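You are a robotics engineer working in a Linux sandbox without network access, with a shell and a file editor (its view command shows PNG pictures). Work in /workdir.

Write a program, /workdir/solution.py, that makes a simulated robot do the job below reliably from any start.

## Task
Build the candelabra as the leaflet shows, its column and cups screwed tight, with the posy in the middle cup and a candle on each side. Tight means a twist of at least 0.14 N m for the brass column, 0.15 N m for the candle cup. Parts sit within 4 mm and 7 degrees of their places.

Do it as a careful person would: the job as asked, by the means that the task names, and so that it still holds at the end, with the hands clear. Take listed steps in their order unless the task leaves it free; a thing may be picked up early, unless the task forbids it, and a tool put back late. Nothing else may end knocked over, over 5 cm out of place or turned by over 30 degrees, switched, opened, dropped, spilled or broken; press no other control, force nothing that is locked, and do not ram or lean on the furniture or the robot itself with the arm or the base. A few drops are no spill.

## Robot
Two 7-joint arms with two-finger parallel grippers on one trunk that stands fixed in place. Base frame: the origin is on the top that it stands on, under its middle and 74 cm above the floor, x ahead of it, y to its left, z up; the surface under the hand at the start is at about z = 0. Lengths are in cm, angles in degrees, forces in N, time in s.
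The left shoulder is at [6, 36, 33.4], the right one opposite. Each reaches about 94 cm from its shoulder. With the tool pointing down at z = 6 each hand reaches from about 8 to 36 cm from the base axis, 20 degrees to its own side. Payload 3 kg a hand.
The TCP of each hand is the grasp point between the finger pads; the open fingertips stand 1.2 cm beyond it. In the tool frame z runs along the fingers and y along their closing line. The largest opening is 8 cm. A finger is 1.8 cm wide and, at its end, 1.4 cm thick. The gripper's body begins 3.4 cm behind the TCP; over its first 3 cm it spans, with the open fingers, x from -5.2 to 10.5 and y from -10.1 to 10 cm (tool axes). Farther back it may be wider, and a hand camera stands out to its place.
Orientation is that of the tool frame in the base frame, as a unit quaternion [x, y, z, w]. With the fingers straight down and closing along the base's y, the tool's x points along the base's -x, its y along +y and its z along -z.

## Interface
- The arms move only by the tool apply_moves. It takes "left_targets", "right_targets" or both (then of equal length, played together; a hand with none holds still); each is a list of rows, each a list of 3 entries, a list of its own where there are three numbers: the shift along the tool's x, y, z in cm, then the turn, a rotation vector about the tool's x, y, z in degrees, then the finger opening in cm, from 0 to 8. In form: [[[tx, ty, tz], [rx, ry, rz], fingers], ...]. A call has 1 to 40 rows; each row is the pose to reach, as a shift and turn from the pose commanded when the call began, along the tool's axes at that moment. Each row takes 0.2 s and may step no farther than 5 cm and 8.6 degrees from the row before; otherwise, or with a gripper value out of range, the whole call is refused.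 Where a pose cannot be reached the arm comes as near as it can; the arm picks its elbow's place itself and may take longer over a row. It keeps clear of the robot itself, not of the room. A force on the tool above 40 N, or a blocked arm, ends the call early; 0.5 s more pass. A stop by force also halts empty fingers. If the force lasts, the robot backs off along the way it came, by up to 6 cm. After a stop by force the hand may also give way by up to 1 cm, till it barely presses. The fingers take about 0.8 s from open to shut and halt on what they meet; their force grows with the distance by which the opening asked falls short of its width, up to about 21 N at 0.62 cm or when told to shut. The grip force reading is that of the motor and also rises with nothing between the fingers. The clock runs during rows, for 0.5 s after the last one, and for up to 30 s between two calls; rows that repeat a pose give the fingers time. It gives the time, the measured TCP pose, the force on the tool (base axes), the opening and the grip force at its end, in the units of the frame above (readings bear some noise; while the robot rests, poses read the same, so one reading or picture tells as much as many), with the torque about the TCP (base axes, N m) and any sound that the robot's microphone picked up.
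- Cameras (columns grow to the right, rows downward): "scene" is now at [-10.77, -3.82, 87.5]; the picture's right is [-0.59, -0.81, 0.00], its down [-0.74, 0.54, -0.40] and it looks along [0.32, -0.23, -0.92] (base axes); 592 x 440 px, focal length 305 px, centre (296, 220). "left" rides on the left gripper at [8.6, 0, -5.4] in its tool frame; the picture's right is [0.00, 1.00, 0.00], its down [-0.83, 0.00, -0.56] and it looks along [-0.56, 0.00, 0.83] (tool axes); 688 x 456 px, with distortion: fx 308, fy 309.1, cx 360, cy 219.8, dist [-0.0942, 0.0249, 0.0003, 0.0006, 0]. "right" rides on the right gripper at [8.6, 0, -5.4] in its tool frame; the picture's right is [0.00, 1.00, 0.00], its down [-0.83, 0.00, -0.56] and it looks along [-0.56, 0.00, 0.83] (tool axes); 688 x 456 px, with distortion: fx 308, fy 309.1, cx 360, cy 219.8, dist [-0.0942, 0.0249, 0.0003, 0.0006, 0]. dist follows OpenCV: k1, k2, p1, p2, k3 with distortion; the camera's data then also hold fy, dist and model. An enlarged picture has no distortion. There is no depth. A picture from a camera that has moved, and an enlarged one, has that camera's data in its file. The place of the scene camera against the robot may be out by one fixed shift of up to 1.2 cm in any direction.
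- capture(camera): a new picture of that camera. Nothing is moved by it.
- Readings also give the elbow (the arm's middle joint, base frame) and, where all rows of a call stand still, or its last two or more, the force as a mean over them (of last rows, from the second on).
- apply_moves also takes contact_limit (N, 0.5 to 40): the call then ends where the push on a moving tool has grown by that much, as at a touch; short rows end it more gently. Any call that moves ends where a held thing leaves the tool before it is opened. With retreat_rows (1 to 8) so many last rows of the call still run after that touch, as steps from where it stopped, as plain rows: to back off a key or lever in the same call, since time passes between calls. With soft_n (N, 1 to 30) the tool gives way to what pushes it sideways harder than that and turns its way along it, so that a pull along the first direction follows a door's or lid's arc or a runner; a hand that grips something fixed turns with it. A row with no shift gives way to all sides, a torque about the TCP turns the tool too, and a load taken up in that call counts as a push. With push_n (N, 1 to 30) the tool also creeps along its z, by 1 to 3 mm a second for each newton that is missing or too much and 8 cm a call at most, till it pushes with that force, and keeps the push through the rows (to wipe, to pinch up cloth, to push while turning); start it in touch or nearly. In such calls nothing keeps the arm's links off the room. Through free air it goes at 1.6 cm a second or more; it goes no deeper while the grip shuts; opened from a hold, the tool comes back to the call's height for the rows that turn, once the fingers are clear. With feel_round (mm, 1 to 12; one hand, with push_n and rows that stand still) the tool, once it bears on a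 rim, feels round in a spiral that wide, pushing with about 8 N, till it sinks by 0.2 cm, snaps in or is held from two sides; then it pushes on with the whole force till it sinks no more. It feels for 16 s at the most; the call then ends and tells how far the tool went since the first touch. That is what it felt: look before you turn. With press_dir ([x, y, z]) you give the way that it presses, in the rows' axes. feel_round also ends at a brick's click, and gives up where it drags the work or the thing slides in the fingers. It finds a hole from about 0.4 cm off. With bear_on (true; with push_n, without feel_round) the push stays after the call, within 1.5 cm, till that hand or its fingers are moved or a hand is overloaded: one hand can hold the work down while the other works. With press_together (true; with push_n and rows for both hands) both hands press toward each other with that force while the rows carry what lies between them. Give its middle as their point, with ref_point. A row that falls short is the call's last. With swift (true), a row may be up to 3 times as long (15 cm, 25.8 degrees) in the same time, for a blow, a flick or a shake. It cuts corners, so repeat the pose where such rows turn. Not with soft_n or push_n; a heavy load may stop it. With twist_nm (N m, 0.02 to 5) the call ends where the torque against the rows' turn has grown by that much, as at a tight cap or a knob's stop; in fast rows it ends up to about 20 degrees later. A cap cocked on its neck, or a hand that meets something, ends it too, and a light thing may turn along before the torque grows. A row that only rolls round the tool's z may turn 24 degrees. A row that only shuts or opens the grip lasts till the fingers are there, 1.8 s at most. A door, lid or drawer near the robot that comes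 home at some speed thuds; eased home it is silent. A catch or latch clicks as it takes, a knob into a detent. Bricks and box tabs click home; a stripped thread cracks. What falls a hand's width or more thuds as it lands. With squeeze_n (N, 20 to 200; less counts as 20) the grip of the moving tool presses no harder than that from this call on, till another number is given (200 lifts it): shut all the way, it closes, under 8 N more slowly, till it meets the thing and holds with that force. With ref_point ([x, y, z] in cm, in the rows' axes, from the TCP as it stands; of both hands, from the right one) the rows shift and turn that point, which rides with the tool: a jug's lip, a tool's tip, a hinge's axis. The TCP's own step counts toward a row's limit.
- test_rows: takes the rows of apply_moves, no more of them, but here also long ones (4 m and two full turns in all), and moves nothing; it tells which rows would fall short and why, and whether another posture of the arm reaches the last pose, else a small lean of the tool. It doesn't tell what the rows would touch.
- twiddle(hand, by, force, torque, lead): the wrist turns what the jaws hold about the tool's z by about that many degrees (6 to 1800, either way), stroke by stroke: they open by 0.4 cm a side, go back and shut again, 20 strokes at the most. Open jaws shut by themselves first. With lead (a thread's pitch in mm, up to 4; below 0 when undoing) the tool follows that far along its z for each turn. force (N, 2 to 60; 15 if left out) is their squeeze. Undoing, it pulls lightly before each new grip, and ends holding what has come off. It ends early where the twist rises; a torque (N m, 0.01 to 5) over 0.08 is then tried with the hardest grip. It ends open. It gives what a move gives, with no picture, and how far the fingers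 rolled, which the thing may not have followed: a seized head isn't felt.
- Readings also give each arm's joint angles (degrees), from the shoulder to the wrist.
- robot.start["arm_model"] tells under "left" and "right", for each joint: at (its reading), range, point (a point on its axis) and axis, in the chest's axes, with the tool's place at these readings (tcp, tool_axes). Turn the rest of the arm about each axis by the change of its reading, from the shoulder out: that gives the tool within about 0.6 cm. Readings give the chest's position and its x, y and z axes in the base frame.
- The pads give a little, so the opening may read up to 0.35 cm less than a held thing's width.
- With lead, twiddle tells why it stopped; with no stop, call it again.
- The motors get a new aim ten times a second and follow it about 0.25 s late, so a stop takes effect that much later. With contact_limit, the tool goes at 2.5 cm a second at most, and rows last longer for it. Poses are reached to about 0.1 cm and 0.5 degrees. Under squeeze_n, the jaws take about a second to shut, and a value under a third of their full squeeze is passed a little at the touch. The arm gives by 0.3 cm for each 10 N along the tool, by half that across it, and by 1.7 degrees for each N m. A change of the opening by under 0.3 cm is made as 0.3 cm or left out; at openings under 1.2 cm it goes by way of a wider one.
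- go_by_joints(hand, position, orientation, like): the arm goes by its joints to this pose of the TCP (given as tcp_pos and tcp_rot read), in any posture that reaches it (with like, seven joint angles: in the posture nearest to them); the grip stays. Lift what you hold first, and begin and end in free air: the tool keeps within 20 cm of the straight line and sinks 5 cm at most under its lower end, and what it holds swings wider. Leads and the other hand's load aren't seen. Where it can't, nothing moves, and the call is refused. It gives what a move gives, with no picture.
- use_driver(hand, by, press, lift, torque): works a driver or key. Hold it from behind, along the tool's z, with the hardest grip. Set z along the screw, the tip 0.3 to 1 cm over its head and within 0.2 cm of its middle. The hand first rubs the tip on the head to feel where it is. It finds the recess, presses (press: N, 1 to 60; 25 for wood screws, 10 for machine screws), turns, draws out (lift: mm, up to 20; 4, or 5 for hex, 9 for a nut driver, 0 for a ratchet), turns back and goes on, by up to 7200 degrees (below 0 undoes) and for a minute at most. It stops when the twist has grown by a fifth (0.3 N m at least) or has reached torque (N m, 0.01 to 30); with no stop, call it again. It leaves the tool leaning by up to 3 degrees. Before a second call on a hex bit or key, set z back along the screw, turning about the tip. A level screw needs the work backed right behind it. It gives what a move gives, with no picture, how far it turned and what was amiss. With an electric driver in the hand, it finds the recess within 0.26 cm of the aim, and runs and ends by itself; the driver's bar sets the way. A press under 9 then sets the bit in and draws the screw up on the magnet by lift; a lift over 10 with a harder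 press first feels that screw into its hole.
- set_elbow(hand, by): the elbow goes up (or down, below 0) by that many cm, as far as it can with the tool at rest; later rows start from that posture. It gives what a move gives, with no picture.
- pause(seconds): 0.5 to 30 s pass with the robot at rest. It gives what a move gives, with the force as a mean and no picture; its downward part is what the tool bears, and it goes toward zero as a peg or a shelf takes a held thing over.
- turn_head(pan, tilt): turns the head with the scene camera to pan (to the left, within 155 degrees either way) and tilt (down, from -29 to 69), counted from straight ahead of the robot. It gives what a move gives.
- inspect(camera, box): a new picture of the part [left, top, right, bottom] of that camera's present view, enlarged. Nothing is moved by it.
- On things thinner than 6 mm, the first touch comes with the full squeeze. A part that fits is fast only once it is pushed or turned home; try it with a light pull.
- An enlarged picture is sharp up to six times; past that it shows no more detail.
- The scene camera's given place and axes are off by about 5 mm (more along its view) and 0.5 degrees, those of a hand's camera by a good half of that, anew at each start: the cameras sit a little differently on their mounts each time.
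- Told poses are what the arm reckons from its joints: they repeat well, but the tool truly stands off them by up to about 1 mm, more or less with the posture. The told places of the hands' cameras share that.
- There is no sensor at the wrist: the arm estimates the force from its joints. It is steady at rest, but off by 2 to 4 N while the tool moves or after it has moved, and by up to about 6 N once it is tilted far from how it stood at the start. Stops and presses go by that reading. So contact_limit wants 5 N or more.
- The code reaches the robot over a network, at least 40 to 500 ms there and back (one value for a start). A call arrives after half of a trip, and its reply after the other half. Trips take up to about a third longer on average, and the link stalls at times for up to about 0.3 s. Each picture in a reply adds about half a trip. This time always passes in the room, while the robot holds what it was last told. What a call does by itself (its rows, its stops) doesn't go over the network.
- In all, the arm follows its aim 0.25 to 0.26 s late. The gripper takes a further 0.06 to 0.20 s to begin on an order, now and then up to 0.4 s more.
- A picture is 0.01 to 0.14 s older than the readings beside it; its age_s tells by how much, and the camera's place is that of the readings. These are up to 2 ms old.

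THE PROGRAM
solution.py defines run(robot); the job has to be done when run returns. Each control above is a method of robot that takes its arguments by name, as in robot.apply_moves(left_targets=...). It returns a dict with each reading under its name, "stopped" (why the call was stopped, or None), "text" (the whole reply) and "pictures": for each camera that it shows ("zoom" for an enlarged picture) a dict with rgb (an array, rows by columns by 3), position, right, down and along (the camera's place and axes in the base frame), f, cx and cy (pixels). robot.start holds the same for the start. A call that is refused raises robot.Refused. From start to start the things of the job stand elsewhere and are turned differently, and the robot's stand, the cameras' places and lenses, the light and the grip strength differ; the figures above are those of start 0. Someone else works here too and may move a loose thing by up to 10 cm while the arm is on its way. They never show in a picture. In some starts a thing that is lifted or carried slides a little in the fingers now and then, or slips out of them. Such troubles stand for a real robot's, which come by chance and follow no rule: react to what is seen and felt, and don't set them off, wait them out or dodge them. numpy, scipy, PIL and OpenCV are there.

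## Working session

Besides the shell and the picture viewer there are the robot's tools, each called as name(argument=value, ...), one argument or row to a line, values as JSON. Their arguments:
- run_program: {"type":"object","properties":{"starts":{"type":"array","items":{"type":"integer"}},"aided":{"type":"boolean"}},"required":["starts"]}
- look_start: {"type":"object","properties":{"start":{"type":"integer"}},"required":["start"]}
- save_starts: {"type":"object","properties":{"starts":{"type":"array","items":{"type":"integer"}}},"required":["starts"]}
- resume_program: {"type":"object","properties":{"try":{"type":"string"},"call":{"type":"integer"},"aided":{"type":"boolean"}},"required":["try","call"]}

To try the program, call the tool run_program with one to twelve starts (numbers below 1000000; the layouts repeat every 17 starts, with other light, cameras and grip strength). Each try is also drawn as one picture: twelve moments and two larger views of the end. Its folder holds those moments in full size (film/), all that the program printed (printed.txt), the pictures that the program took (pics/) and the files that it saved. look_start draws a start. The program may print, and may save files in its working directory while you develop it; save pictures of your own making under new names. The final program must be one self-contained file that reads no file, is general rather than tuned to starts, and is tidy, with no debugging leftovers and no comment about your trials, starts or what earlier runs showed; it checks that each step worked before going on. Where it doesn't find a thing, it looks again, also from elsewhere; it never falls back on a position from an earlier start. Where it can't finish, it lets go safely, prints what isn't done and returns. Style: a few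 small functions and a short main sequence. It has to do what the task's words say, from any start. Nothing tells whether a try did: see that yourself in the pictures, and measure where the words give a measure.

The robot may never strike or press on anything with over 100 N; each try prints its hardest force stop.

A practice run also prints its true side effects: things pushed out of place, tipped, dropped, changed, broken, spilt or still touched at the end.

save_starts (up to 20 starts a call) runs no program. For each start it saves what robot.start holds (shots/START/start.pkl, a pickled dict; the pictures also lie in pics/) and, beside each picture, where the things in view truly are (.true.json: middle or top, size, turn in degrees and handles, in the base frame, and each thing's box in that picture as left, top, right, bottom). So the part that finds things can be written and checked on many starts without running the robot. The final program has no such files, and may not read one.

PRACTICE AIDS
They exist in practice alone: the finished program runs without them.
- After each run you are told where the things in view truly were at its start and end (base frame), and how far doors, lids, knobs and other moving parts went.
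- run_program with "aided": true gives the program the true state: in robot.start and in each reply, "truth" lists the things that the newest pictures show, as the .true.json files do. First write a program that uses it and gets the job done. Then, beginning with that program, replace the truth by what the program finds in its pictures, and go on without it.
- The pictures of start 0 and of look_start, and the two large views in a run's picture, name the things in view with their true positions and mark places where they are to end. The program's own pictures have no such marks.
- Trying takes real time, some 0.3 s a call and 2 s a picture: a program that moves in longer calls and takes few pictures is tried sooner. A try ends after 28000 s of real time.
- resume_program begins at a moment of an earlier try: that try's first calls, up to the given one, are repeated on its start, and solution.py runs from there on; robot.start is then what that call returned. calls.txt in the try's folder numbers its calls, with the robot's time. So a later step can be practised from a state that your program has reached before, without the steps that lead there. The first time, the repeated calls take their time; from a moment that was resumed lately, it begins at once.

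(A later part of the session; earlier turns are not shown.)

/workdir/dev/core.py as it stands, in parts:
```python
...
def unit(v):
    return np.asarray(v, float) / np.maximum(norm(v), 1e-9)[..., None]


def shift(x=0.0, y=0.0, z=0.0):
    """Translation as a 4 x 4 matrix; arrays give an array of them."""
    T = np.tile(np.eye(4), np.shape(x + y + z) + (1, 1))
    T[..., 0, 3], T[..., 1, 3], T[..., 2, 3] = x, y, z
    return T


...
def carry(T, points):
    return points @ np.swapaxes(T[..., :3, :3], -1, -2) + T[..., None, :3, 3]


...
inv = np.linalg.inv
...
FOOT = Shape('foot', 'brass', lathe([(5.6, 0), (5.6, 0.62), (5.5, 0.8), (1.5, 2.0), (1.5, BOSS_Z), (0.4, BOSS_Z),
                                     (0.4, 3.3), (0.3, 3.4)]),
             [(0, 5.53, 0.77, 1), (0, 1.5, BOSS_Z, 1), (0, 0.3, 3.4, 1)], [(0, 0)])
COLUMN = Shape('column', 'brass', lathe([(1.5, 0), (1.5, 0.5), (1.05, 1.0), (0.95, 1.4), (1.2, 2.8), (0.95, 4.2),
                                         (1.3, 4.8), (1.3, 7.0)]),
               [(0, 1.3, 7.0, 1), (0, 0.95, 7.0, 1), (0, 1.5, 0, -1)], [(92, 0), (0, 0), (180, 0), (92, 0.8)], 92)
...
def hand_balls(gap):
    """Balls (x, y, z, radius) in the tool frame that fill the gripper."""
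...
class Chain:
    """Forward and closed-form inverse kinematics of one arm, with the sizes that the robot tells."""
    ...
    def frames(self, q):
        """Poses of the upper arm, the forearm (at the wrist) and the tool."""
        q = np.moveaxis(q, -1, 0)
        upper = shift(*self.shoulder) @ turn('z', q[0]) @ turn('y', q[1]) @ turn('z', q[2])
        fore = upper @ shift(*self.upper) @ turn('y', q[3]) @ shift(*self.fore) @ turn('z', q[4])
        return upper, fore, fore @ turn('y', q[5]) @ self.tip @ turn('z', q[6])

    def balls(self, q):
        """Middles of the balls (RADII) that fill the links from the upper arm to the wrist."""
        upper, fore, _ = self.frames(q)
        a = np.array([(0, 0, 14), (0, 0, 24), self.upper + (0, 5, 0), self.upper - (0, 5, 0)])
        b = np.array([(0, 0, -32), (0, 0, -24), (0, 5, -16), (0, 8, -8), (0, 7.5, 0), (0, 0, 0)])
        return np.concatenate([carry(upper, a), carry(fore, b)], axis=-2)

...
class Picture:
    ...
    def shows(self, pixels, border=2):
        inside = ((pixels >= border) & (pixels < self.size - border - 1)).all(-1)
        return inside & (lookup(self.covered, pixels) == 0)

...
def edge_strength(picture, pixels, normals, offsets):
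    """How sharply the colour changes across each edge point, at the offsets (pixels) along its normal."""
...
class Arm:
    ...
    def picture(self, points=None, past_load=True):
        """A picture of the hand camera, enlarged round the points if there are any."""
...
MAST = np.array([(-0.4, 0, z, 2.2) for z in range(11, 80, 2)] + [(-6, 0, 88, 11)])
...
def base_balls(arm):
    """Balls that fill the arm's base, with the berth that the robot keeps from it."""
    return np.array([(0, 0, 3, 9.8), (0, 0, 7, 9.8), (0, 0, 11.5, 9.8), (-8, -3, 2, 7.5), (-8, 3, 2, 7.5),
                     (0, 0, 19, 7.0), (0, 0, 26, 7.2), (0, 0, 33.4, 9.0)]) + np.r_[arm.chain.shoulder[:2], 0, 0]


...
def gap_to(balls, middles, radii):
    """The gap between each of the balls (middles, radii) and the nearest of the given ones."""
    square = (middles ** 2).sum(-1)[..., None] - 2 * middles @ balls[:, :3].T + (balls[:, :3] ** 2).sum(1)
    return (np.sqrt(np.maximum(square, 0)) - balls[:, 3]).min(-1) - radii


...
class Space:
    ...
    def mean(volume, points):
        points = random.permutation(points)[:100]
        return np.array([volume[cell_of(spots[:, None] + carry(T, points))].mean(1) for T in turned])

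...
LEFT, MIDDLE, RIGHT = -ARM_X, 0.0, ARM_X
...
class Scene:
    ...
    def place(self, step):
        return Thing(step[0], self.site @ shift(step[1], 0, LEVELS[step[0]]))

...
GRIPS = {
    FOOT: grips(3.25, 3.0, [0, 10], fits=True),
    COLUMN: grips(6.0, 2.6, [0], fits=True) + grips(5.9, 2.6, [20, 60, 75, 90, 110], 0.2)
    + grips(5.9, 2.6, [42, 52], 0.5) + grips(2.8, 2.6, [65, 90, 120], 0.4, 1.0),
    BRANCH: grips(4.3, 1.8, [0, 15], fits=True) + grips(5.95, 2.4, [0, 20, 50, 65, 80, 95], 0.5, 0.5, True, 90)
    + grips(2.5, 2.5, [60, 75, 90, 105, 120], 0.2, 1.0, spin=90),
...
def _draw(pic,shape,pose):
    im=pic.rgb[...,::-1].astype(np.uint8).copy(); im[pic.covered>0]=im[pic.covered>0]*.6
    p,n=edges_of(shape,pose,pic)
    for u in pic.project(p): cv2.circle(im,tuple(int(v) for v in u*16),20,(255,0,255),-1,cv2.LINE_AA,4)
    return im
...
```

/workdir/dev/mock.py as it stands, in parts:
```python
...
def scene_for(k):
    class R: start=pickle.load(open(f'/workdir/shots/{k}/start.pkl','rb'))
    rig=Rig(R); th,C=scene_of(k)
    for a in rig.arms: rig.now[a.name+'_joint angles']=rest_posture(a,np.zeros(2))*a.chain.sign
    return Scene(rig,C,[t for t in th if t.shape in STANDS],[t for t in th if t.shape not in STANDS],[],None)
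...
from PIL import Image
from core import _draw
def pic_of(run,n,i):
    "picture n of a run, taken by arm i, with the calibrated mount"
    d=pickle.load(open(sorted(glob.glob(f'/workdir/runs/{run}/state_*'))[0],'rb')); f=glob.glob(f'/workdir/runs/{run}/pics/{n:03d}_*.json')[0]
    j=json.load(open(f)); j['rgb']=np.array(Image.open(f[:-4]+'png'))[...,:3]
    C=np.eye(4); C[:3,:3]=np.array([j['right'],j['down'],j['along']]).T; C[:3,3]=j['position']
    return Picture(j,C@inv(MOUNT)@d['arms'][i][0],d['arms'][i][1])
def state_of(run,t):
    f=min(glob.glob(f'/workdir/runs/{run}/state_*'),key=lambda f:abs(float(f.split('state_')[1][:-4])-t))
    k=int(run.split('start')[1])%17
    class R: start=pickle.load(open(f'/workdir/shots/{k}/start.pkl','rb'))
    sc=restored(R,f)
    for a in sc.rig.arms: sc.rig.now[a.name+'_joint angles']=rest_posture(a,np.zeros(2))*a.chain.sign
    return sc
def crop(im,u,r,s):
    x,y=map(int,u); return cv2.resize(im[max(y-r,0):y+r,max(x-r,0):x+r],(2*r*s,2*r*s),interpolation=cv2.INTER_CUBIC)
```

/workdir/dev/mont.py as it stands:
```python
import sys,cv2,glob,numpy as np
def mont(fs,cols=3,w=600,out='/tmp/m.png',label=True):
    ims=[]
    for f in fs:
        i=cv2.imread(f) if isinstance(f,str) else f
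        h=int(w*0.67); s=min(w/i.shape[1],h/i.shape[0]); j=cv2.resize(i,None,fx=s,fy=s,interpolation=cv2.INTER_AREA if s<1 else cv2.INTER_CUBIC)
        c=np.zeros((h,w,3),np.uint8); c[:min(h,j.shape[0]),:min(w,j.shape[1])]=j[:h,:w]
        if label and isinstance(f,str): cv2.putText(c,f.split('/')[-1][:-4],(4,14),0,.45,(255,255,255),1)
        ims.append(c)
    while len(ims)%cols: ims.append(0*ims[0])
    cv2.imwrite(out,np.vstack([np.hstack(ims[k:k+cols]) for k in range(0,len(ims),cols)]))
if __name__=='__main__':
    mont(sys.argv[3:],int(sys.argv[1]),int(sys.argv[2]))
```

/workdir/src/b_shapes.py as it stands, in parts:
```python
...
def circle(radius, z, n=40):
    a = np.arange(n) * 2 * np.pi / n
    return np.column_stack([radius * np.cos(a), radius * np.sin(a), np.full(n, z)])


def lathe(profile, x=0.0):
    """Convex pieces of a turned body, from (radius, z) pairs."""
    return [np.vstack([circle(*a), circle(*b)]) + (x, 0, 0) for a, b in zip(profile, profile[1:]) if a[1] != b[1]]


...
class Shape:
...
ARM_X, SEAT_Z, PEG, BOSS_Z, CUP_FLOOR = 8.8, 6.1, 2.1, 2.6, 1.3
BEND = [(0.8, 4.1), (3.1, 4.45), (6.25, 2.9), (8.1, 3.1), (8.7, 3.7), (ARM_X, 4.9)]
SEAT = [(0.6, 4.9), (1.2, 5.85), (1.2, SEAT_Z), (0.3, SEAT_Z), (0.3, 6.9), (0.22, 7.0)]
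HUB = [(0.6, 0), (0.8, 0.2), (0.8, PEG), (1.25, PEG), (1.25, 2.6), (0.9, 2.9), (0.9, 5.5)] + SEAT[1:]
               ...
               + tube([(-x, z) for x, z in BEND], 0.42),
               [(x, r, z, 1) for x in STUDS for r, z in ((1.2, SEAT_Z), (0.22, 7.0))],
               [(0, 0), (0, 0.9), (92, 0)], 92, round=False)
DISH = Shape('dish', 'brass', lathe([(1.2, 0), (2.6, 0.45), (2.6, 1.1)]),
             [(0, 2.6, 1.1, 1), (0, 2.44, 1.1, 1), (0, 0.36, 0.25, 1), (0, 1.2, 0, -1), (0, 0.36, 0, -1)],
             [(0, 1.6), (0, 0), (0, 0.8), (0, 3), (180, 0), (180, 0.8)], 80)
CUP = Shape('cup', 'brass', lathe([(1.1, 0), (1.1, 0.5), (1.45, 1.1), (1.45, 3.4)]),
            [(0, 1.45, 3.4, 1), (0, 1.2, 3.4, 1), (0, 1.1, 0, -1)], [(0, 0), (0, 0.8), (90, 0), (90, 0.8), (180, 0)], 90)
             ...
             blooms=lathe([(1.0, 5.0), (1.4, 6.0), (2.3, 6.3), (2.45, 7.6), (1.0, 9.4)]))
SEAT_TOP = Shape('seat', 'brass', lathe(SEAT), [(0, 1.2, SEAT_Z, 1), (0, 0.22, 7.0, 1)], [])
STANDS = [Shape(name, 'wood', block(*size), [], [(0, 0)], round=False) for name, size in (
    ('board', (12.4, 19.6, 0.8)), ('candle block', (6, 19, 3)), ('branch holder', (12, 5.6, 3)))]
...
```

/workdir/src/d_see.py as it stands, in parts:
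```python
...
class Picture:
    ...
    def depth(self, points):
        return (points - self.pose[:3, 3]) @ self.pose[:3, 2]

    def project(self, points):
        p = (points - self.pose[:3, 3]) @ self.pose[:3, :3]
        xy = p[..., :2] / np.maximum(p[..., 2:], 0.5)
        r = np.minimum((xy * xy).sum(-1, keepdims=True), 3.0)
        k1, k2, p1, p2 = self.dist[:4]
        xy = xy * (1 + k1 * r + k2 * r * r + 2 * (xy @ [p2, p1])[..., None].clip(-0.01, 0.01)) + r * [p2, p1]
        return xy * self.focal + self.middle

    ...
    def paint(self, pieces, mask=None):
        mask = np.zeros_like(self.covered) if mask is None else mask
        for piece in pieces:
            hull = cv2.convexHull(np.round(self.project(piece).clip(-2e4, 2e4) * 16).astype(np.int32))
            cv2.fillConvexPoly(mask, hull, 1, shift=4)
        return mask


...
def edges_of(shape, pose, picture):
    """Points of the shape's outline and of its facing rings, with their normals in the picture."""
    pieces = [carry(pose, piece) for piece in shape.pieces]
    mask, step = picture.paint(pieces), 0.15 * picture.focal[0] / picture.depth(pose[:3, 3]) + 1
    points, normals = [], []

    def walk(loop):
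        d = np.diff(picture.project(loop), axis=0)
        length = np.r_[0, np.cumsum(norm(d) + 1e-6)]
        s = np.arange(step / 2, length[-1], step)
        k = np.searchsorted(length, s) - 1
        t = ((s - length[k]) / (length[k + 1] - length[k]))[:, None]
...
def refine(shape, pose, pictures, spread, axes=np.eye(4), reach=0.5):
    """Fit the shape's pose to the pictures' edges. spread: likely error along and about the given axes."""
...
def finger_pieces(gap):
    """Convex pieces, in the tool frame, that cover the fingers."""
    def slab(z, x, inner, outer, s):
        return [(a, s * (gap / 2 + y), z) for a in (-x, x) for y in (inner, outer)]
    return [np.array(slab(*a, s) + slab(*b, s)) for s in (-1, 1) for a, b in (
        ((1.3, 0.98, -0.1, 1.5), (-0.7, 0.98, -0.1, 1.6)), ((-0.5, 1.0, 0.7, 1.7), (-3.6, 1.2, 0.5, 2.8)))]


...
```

```bash
cd /workdir && python3 - <<'E'
import re
p='src/b_shapes.py'; s=open(p).read()
s=s.replace("SEAT = [(0.6, 4.9), (1.2, 5.85), (1.2, SEAT_Z), (0.3, SEAT_Z), (0.3, 6.9), (0.22, 7.0)]","SEAT = [(0.55, 5.1), (1.2, 5.87), (1.2, SEAT_Z), (0.3, SEAT_Z), (0.3, 6.93), (0.2, 7.05)]")
s=s.replace("(ARM_X, 4.9)]","(ARM_X, 5.1)]")
s=s.replace("((1.2, SEAT_Z), (0.22, 7.0))","((1.2, SEAT_Z), (0.2, 7.05))")
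s=s.replace("[(0, 1.2, SEAT_Z, 1), (0, 0.22, 7.0, 1)], [])\n","[(0, 1.2, SEAT_Z, 1), (0, 0.2, 7.05, 1)], [])\nSTUD = Shape('stud', 'brass', lathe([(0.3, 0.3), (0.3, 0.83), (0.2, 0.95)]), [(0, 0.2, 0.95, 1)], [])  # over a dish\n")
open(p,'w').write(s)
p='src/d_see.py'; s=open(p).read()
s=s.replace("mask, step = picture.paint(pieces), 0.15 * picture.focal[0] / picture.depth(pose[:3, 3]) + 1","mask = picture.paint(pieces)\n    step = min(0.15, np.ptp(shape.body[:, 0]) / 20) * picture.focal[0] / picture.depth(pose[:3, 3]) + 1")
open(p,'w').write(s)
E
./build; ls runs/032_start12/pics | grep -E "^(38[0-9]|49[0-9]|50[0-9]|58[0-9]).*png" | tr '\n' ' '
cat > /tmp/s.py <<'E'
from mock import *
from mont import mont
run='032_start12'; ims=[]
for (a,b),i,t,x in (((384,386),0,572.5,LEFT),((492,494),1,724,RIGHT),((502,504),1,724,RIGHT),((580,582),0,855.7,0)):
    sc=state_of(run,t); ps=[pic_of(run,n,i) for n in (a,b)]
    for p in ps:
        T=p.pose@inv(sc.rig.arms[i].mount)
        p.covered=cv2.dilate(p.paint([carry(T@inv(GRIPS[CUP][0].pose),c) for c in CUP.pieces]),np.ones((15,15)))
        p.paint([carry(T,c) for c in finger_pieces(2.87)],p.covered)
    d=sc.place((DISH,x))
    pose,q=refine(DISH,d.pose,ps,[.35,.35,.25,2,2,0],reach=.9)
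    st,q2=refine(STUD,pose,ps,[.07,.07,.03,0,0,0],reach=.25)
    print(pose[:3,3],pose[:3,2],round(q,2),'stud',(st-pose)[:3,3],round(q2,2))
    for p in ps:
        p1,q1=refine(DISH,d.pose,[p],[.35,.35,.25,2,2,0],reach=.9); print('   single',(p1-pose)[:3,3],p1[:3,2],round(q1,2))
        im=_draw(p,DISH,pose)
        P,n=edges_of(STUD,st,p)
        im2=crop(p.rgb[...,::-1].astype(np.uint8),p.project((st@shift(z=.6))[:3,3]),50,4); u0=p.project((st@shift(z=.6))[:3,3]).astype(int)-50
        for u in p.project(P): cv2.circle(im2,tuple(int(v) for v in ((u-u0+.5)*4-.5)),2,(255,0,255),-1)
        ims+=[im,im2]
mont(ims,4,420)
E
./py /tmp/s.py
```

```text
386_zoom.png 495_zoom.png 501_zoom.png 507_zoom.png 580_zoom.png 586_zoom.png Traceback (most recent call last):
  File "/tmp/s.py", line 5, in <module>
    sc=state_of(run,t); ps=[pic_of(run,n,i) for n in (a,b)]
                            ~~~~~~^^^^^^^^^
  File "/workdir/dev/mock.py", line 15, in pic_of
    d=pickle.load(open(sorted(glob.glob(f'/workdir/runs/{run}/state_*'))[0],'rb')); f=glob.glob(f'/workdir/runs/{run}/pics/{n:03d}_*.json')[0]
                                                                                      ~~~~~~~~~~~~~~~~~~~~~~~~~~~~~~~~~~~~~~~~~~~~~~~~~~~~~^^^
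IndexError: list index out of range
```

```bash
cd /workdir && cat runs/032_start12/pics/386_zoom.json; echo; python3 - <<'E'
import json,glob
L=[l.split() for l in open('/workdir/runs/032_start12/calls.txt')]
ins=[(int(l[0]),float(l[1])) for l in L if l[3] in('inspect','capture') and int(l[0])>88]
fs=sorted(glob.glob('/workdir/runs/032_start12/pics/*.json'),key=lambda f:int(f.split('/')[-1].split('_')[0]))
print(len(ins),len(fs),[f.split('/')[-1] for f in fs[:4]])
fs=[f for f in fs if 'zoom' in f]
print(len(fs))
for (c,t),f in zip(ins[::-1],fs[::-1]):
    if c in(384,386,492,494,502,504,580,582): print(c,t,f[-14:])
E
```

```text
{"position": [30.94, 15.45, 11.44], "right": [-1.0, -0.0001, 0.0003], "down": [0.0002, 0.653, 0.7573], "along": [-0.0002, 0.7573, -0.653], "f": 747.2, "cx": 349.3, "cy": 230.7, "age_s": 0.075}
110 110 ['114_zoom.json', '123_zoom.json', '126_zoom.json', '127_zoom.json']
110
582 900.5 /634_zoom.json
580 897.3 /632_zoom.json
504 783.3 /553_zoom.json
502 780.2 /551_zoom.json
494 771.2 /543_zoom.json
492 768.1 /541_zoom.json
386 610.7 /431_zoom.json
384 607.6 /428_zoom.json
```

```bash
cd /workdir && ls runs/032_start12/pics | grep -E "^(42|43).*png" | tr '\n' ' '; sed -i 's/(384,386)/(428,431)/; s/(492,494)/(541,543)/; s/(502,504)/(551,553)/; s/(580,582)/(632,634)/' /tmp/s.py && ./py /tmp/s.py
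```

```text
428_zoom.png 431_zoom.png 432_zoom.png 439_zoom.png [29.83 -7.12 13.43] [-0.    0.01  1.  ] 0.82 stud [ 0.08 -0.03 -0.  ] 0.84
   single [ 0.01 -0.03 -0.03] [-0.01  0.01  1.  ] 0.84Traceback (most recent call last):
  File "/tmp/s.py", line 16, in <module>
    im=_draw(p,DISH,pose)
       ^^^^^
NameError: name '_draw' is not defined. Did you mean: 'draw'?
```

View /tmp/m.png

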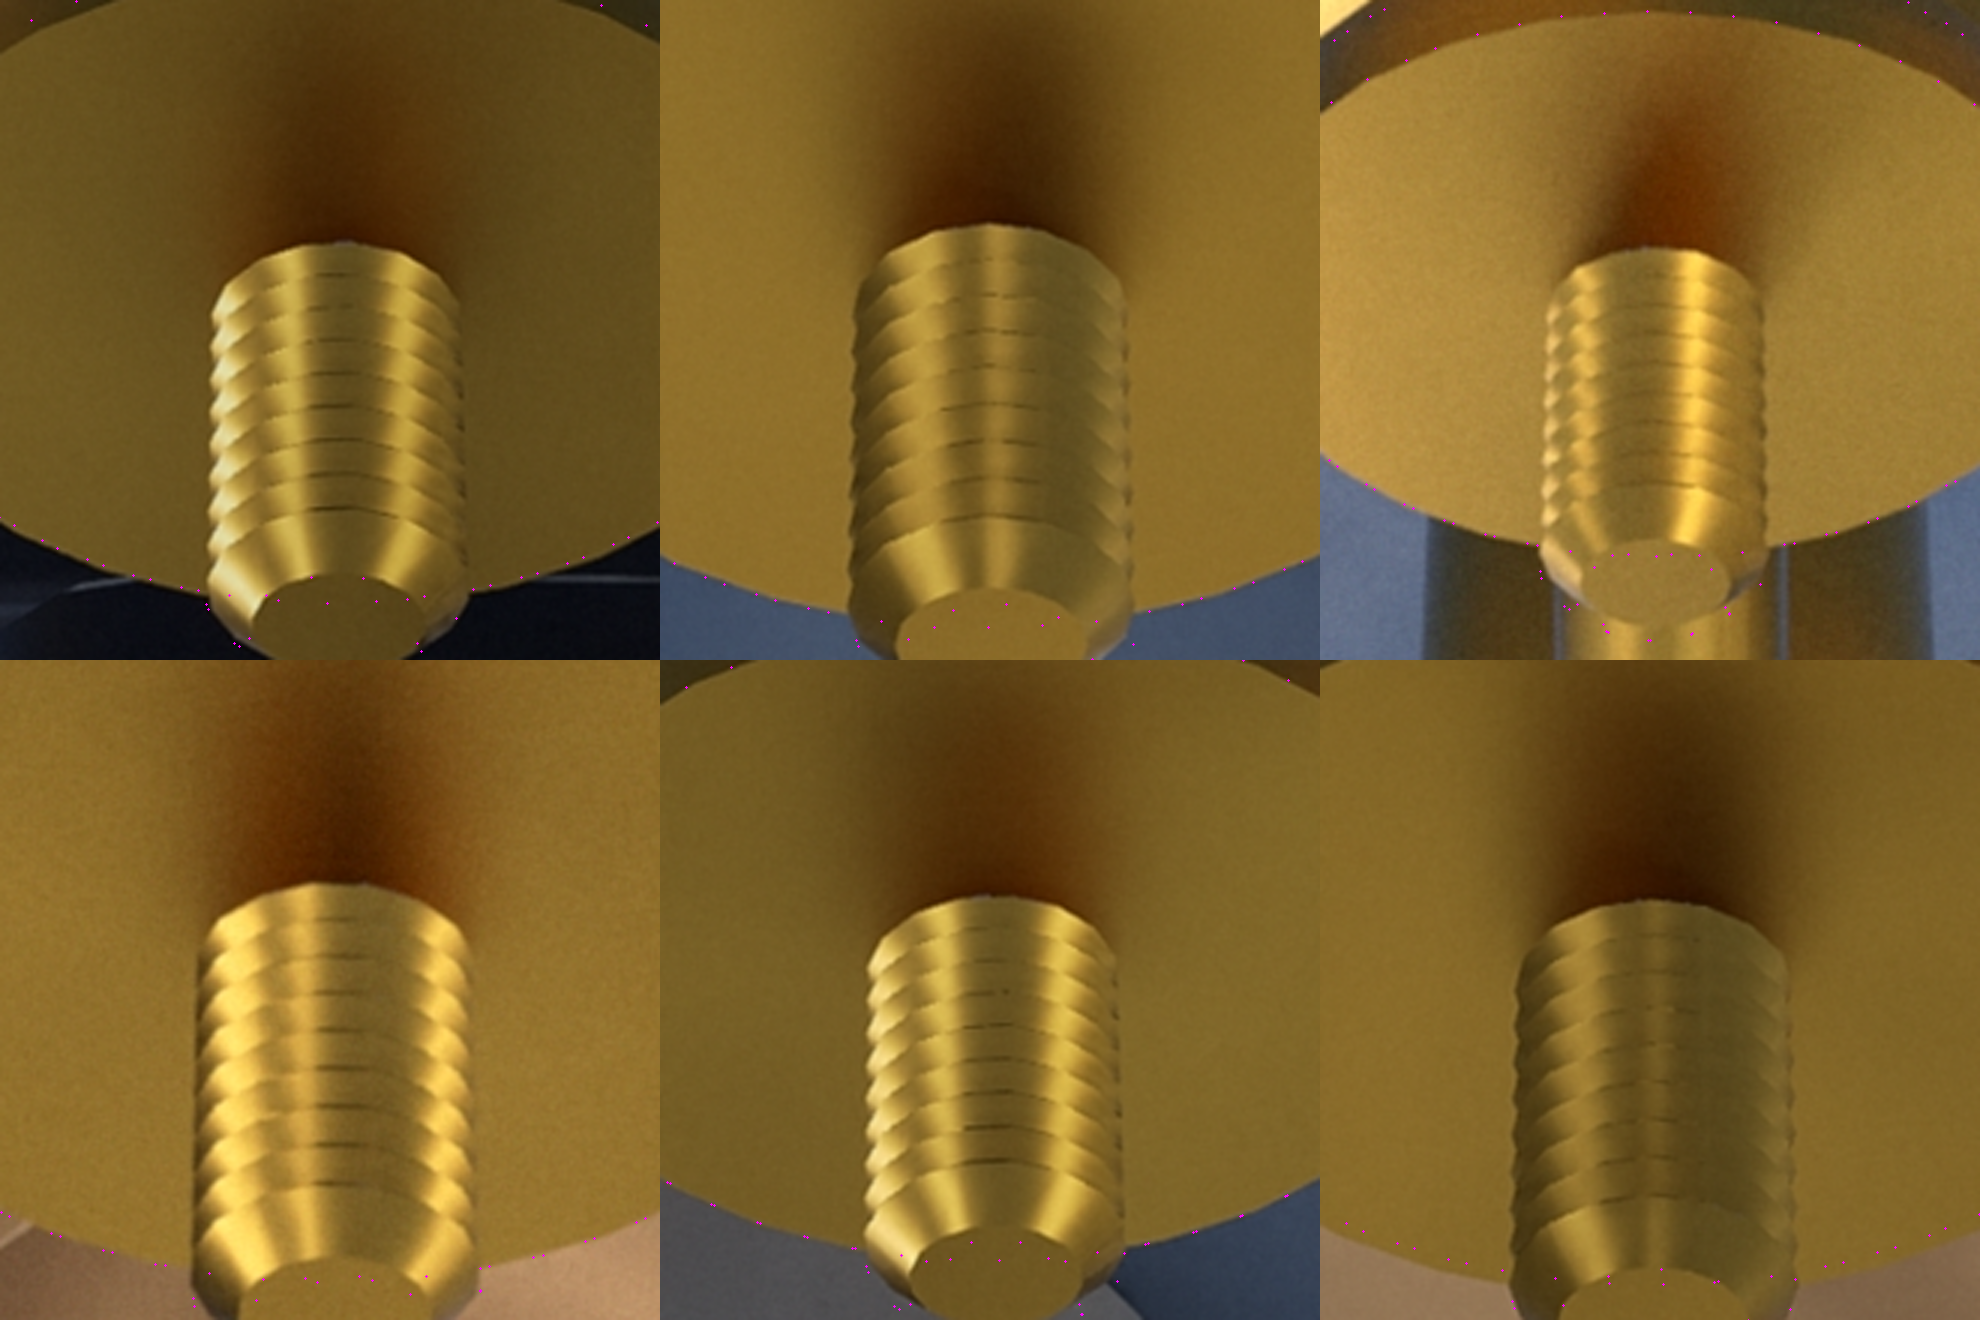

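```bash
cd /workdir && sed -i 's/^from core import _draw/from core import _draw as overlay/' dev/mock.py && sed -i 's/_draw(/overlay(/' /tmp/s.py && sed -i 's/mont(ims,4,420)/mont(ims,4,380)/' /tmp/s.py && ./py /tmp/s.py
```

```text
[29.83 -7.12 13.43] [-0.    0.01  1.  ] 0.82 stud [ 0.08 -0.03 -0.  ] 0.84
   single [ 0.01 -0.03 -0.03] [-0.01  0.01  1.  ] 0.84
   single [ 0.03  0.02 -0.05] [-0.02  0.    1.  ] 0.94
[14.8   1.32 14.1 ] [ 0.04 -0.02  1.  ] 0.84 stud [-0.1   0.01 -0.01] 0.92
   single [-0.   -0.    0.01] [ 0.04 -0.02  1.  ] 0.94
   single [ 0.   -0.   -0.01] [ 0.04 -0.01  1.  ] 0.94
[14.83  1.27 14.12] [ 0.03 -0.04  1.  ] 0.73 stud [-0.1   0.02 -0.01] 0.88
   single [ 0.01 -0.01  0.01] [ 0.03 -0.03  1.  ] 0.91
   single [-0.02  0.01  0.02] [ 0.04 -0.03  1.  ] 0.88
[22.3  -3.01 13.46] [ 0.01 -0.01  1.  ] 0.8 stud [-0.03  0.05 -0.01] 0.87
   single [ 0.   -0.01 -0.  ] [ 0.01 -0.01  1.  ] 0.82
   single [ 0.11 -0.01 -0.19] [-0.    0.02  1.  ] 0.65
```

View /tmp/m.png

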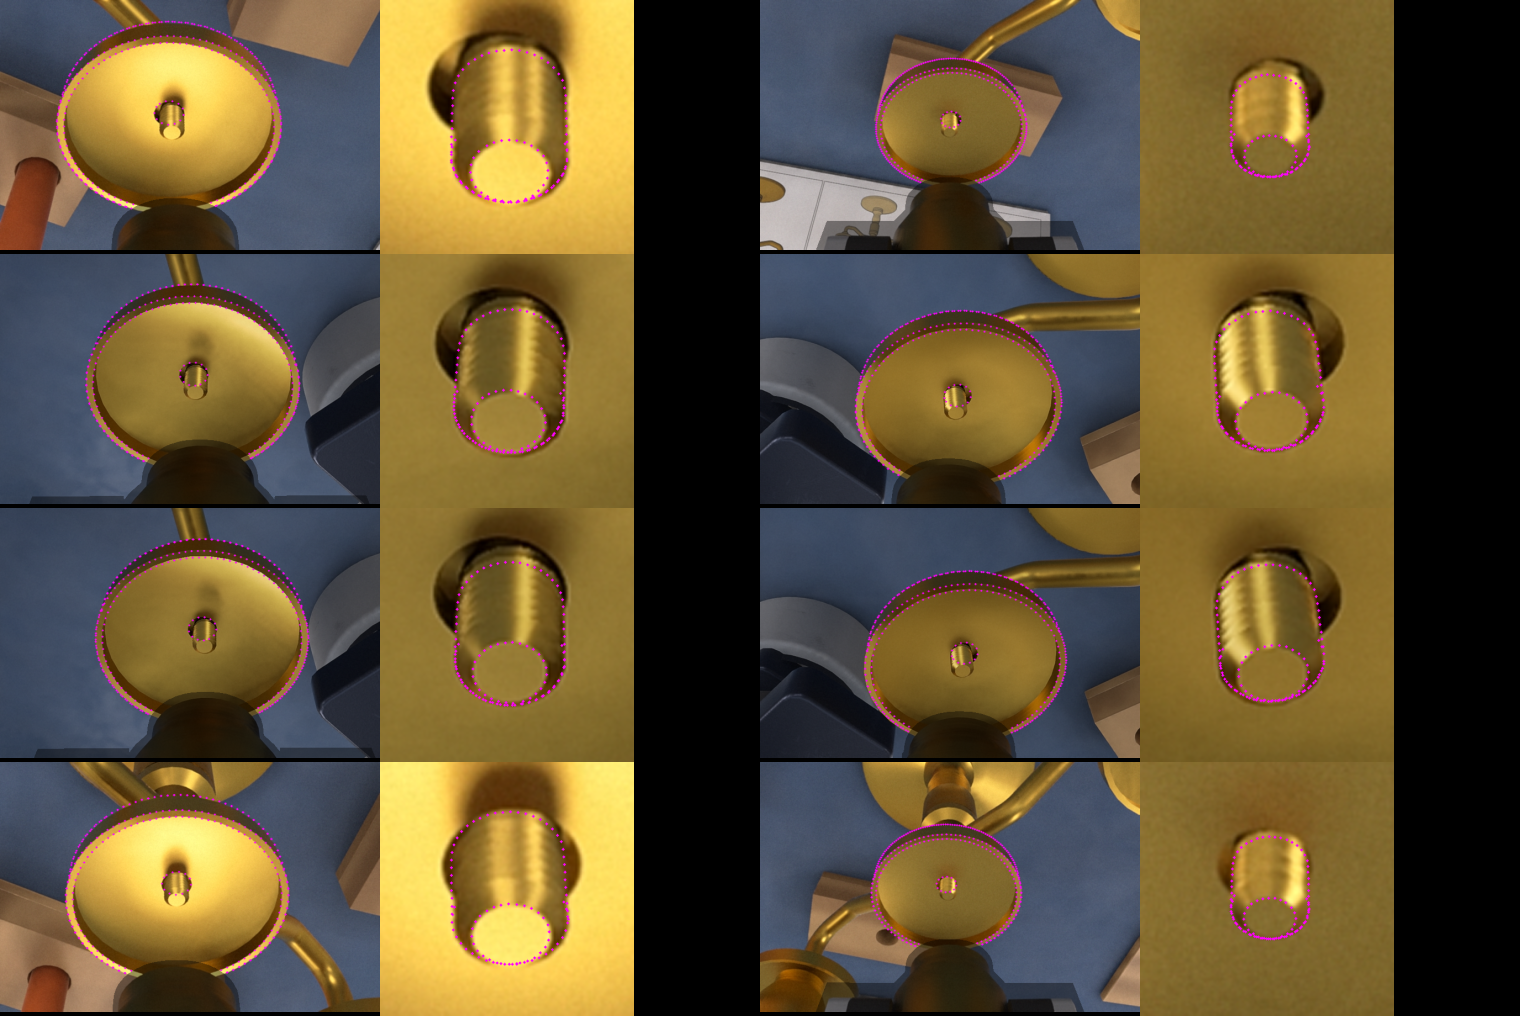

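```bash
cd /workdir && cat > /tmp/s.py <<'E'
from mock import *
from mont import mont
run='032_start12'; ims=[]
sc=state_of(run,159.5); i=1; ps=[pic_of(run,n,i) for n in (123,126)]
for p in ps:
    T=p.pose@inv(sc.rig.arms[i].mount)
    p.covered=cv2.dilate(p.paint([carry(T@inv(GRIPS[COLUMN][0].pose),c) for c in COLUMN.pieces]),np.ones((15,15)))
    p.paint([carry(T,c) for c in finger_pieces(2.58)],p.covered)
d=sc.place((FOOT,0))
for sp in (.3,0.0):
    pose,q=refine(FOOT,d.pose,ps,[.35,.35,sp,0,0,0],reach=.9); print(pose[:3,3],q)
    for p in ps:
        print('  ',refine(FOOT,d.pose,[p],[.35,.35,sp,0,0,0],reach=.9)[0][:3,3])
        if sp: ims+=[overlay(p,FOOT,pose),crop(overlay(p,FOOT,pose),p.project((pose@shift(z=2.6))[:3,3]),80,4)]
mont(ims,2,760)
E
./py /tmp/s.py
```

```text
[22.19 -3.06  0.16] 0.709372312983663
   [22.25 -3.05  0.13]
   [22.19 -3.03  0.22]
[22.16 -3.05  0.  ] 0.4798973481608212
   [22.14 -3.01  0.  ]
   [22.18 -3.11  0.  ]
```

View /tmp/m.png

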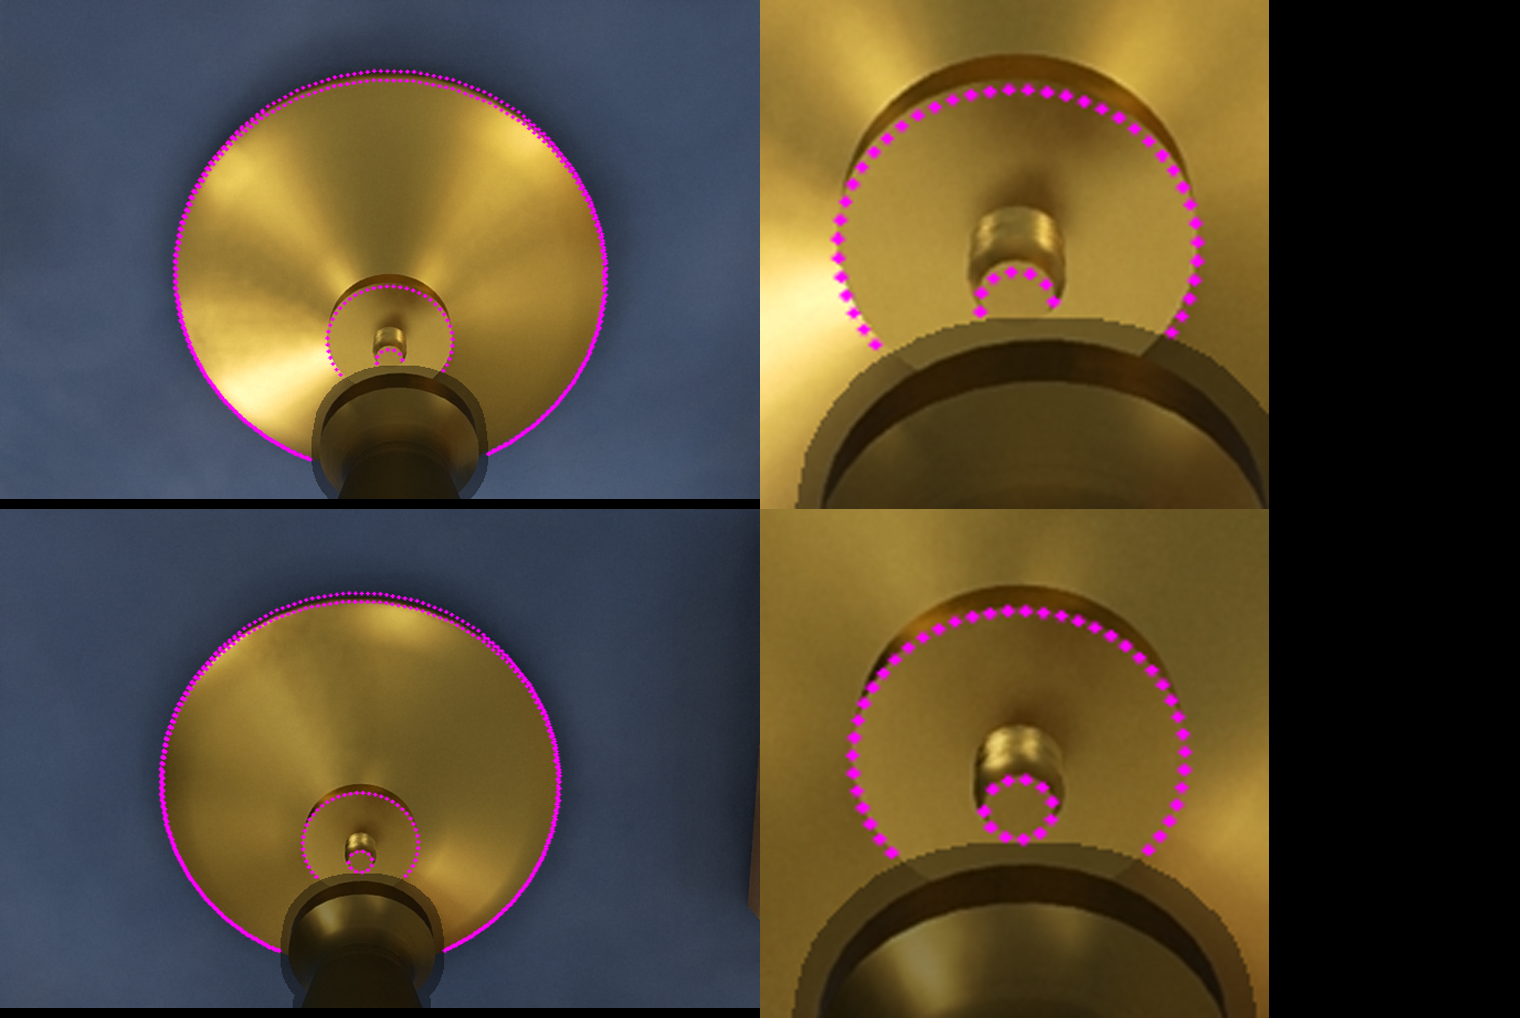

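```bash
cd /workdir && cat >> /tmp/s.py <<'E'
BOSS=Shape('boss','brass',lathe([(1.5,2.0),(1.5,2.6),(0.4,2.6),(0.4,3.3),(0.3,3.4)]),[(0,1.5,2.6,1),(0,.3,3.4,1)],[])
b,q=refine(BOSS,pose,ps,[.1,.1,.1,0,0,0],reach=.4); print('boss',b[:3,3],q)
res=[]
for r in (5.5,5.55,5.6,5.65):
  for h in (.7,.8,.9,1.0,1.1):
    a=circle(r,h,200); s=0
    for p in ps:
        P=carry(b,a); u=p.project(P); n=unit((np.roll(u,-1,0)-u)[:,::-1]*[1,-1]); k=p.shows(u,4)
        s+=edge_strength(p,u[k],n[k],np.zeros((k.sum(),1))).mean()
    res.append((round(s,2),r,h))
print(sorted(res)[::-1][:6])
for p in ps:
    u=p.project(carry(b,np.array([[0,0,0.]])))[0]
ims=[]
for p in ps:
    e=carry(inv(b),p.pose[None,:3,3])[0]; d=unit(e*[1,1,0])
    im=p.rgb[...,::-1].astype(np.uint8); c=p.project(carry(b,(d*5.6+[0,0,.5])[None]))[0]; im2=crop(im,c,40,8); u0=c.astype(int)-40
    for z in np.arange(0,1.3,.2):
        u=p.project(carry(b,(d*5.6+[0,0,z])[None]))[0]; cv2.circle(im2,tuple(int(v) for v in ((u-u0+.5)*8-.5)),2,(255,0,255),-1)
    ims.append(im2)
mont(ims,2,600)
E
./py /tmp/s.py | tail -2
```

```text
boss [22.19 -3.06  0.06] 0.7807486631016043
[(np.float32(0.89), 5.55, 0.8), (np.float32(0.75), 5.6, 0.7), (np.float32(0.75), 5.55, 0.7), (np.float32(0.71), 5.55, 0.9), (np.float32(0.56), 5.6, 0.8), (np.float32(0.53), 5.55, 1.0)]
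```

```bash
cd /workdir && dev/log 031_start2 260 | tail -22; cat > /tmp/s.py <<'E'
from mock import *
sc=scene_for(2); arm=sc.rig.arms[0]; q=np.array([12,16,-81,171,157,5,75.])
ch=arm.chain; T=ch.frames(q)[2]; print(T, ch.low, ch.high)
B=ch.balls(q); print(np.column_stack([B,gap_to(MAST,B,Chain.RADII),gap_to(base_balls(arm),B,Chain.RADII)]))
h=hand_balls(8); H=carry(T,h[:,:3]); print('hand mast',gap_to(MAST,H,h[:,3]).min(),'base',gap_to(base_balls(arm),H,h[:,3]).min())
L=np.column_stack([B,Chain.RADII])
print('hand-links',[gap_to(L[i:i+1],H[:-3],h[:-3,3]).min().round(1) for i in range(10)])
E
./py /tmp/s.py; grep -n "refused\|Refused" -r runs/03[012]*/printed.txt | cut -c1-260 | head
```

```text
[  107]   gap 2.97 3.0
[  121]   load foot [ 35.53 -12.04   5.69] moved [ 0.03 -0.04 -0.01] 0.5deg q 0.75 x 2.97 err [-0.07  0.06  0.09]
[  126]   lowered 0.17 [ 0.3  0.6 -9.7] row 7 force on the tool changed 
[  129]   seen foot [ 35.49 -11.98   1.8 ] moved [-0.01  0.02  0.1 ] 0.4deg q 0.87 x 0.00 err [-0.01  0.12  0.1 ]
[  129]   height 0.1
[  129] MOVE column [ 3.3 15.4  1.4] left lean 110 z5.9 -> ('station', array([ 45.3, -33. ,   1.8])) cost 5.1 cpu 83
[  151]   refused [ 36.  -2. -68. 154. 118.  28.  39.] [ 12.  16. -81. 171. 157.   5.  75.] [ 3.1 14.9  7.2]
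      >> apply_moves left hand out of reach, approached as far as the arm can: row 16 (row 16: the arm would meet the robot's body; short by 1.9 cm and 5.0 degrees)
[  157]   look column [ 3.57 15.32  1.41] moved [ 0.24 -0.05 -0.02] 1.4deg q 0.90 x 0.84 err [0.07 0.02 0.01]
      >> apply_moves left hand out of reach, approached as far as the arm can: row 1 (row 1: the arm would meet the robot's body; short by 2.5 cm and 7.0 degrees)
[  161]   gap 3.81 2.6
      >> apply_moves left hand out of reach, approached as far as the arm can: row 1 (row 1: the arm would meet the robot's body; short by 1.8 cm and 4.0 degrees)
Setback: the column could not be gripped
[  222]   survey 222.5 [('branch', 28.5, 2.2, 3.6, 0), ('dish', 32.1, 24.4, 2.1, 0), ('dish', 25.1, 23.9, 2.1, 0), ('dish', 39.2, 24.9, 2.2, 0), ('column', 2.1, 15.7, 1.4, 92), ('cup', 16.5, 11.6, 1.7, 0), ('cup', 13.9, 19.2, 1.7, 0), ('cup', 40.7, 16.1, 2.5, 
[  222] MOVE column [ 2.1 15.7  1.4] right lean 90 z2.8 -> ('station', array([ 42.3, -33. ,   2.1])) cost 3.2 cpu 110
Setback: no clear way for the arm
[  298]   survey 298.1 [('branch', 28.5, 2.3, 3.5, 0), ('dish', 32.1, 24.5, 2.1, 0), ('dish', 39.1, 25.0, 2.2, 0), ('dish', 25.1, 24.0, 2.1, 0), ('column', 2.0, 15.9, 1.4, 92), ('cup', 13.8, 19.3, 1.7, 0), ('cup', 40.8, 16.2, 2.5, 0), ('cup', 16.5, 11.7, 1.7, 
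[  298] MOVE column [ 2.  15.9  1.4] right lean 90 z2.8 -> ('station', array([ 42.3, -33. ,   2.1])) cost 2.9 cpu 138
Setback: no clear way for the arm
[  377]   survey 377.2 [('branch', 28.5, 2.2, 3.6, 0), ('dish', 39.1, 24.9, 2.2, 0), ('dish', 32.1, 24.4, 2.1, 0), ('dish', 25.0, 23.9, 2.2, 0), ('column', 1.9, 15.9, 1.4, 92), ('cup', 16.5, 11.6, 1.7, 0), ('cup', 40.7, 16.2, 2.5, 0), ('cup', 13.8, 19.2, 1.7, 
[  377] MOVE column [ 1.9 15.9  1.4] right lean 90 z2.8 -> ('station', array([ 42.3, -33. ,   2.1])) cost 3.0 cpu 165
Setback: no clear way for the arm
[[-0.46 -0.87 -0.15  3.07]
 [-0.83  0.49 -0.26 15.32]
 [ 0.3   0.   -0.95  7.19]
 [ 0.    0.    0.    1.  ]] [-164.  -99. -164.    6. -164.  -33. -119.] [164.  99. 164. 174. 164. 179. 209.]
[[ 9.76 36.79 46.86 29.47 -1.5 ]
 [12.46 37.37 56.47 30.82  8.5 ]
 [21.9  31.84 62.06 30.68 18.04]
 [12.93 28.34 64.78 23.12 18.04]
 [19.28 21.24 58.19 20.97 16.96]
 [17.59 19.62 50.54 19.23 12.19]
 [12.54 14.6  44.35 13.12 11.71]
 [ 8.84 10.94 37.58  7.93 12.36]
 [ 7.48  9.65 29.79  5.29 12.63]
 [12.53 14.75 27.59 12.22  8.77]]
hand mast 4.985566807239767 base 0.5178986923943327
hand-links [np.float64(28.1), np.float64(37.4), np.float64(42.8), np.float64(42.9), np.float64(36.0), np.float64(28.6), np.float64(22.4), np.float64(15.9), np.float64(8.0), np.float64(4.7)]
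runs/031_start12/printed.txt:10:[  116]   refused [ 61.  -1. -21. 153.  74.  14.  36.] [ 62. -30. -60. 173. 100.  -6.  35.] [ 33.4 -35.1  12.1]
runs/031_start12/printed.txt:177:[  935]   refused [ -2. -38.  -0. 135.  -0.  92. -45.] [-46. -38.  -0. 135.  -0.  92. -45.] [ 27.9 -58.8  45.1]
runs/031_start12/printed.txt:178:[  938]   refused [-22. -40. -18. 135.  -9.  93. -34.] [-90. -38.   0. 135.   0.  92. -45.] [  6.  -67.6  45.1]
runs/031_start2/printed.txt:13:[  151]   refused [ 36.  -2. -68. 154. 118.  28.  39.] [ 12.  16. -81. 171. 157.   5.  75.] [ 3.1 14.9  7.2]
runs/031_start7/printed.txt:49:[  335]   refused [ -56.   21.   98.  123.  -24.   97. -106.] [-64. -12.  63. 117. -10. 103. -69.] [ 45.4 -40.   37.9]
```

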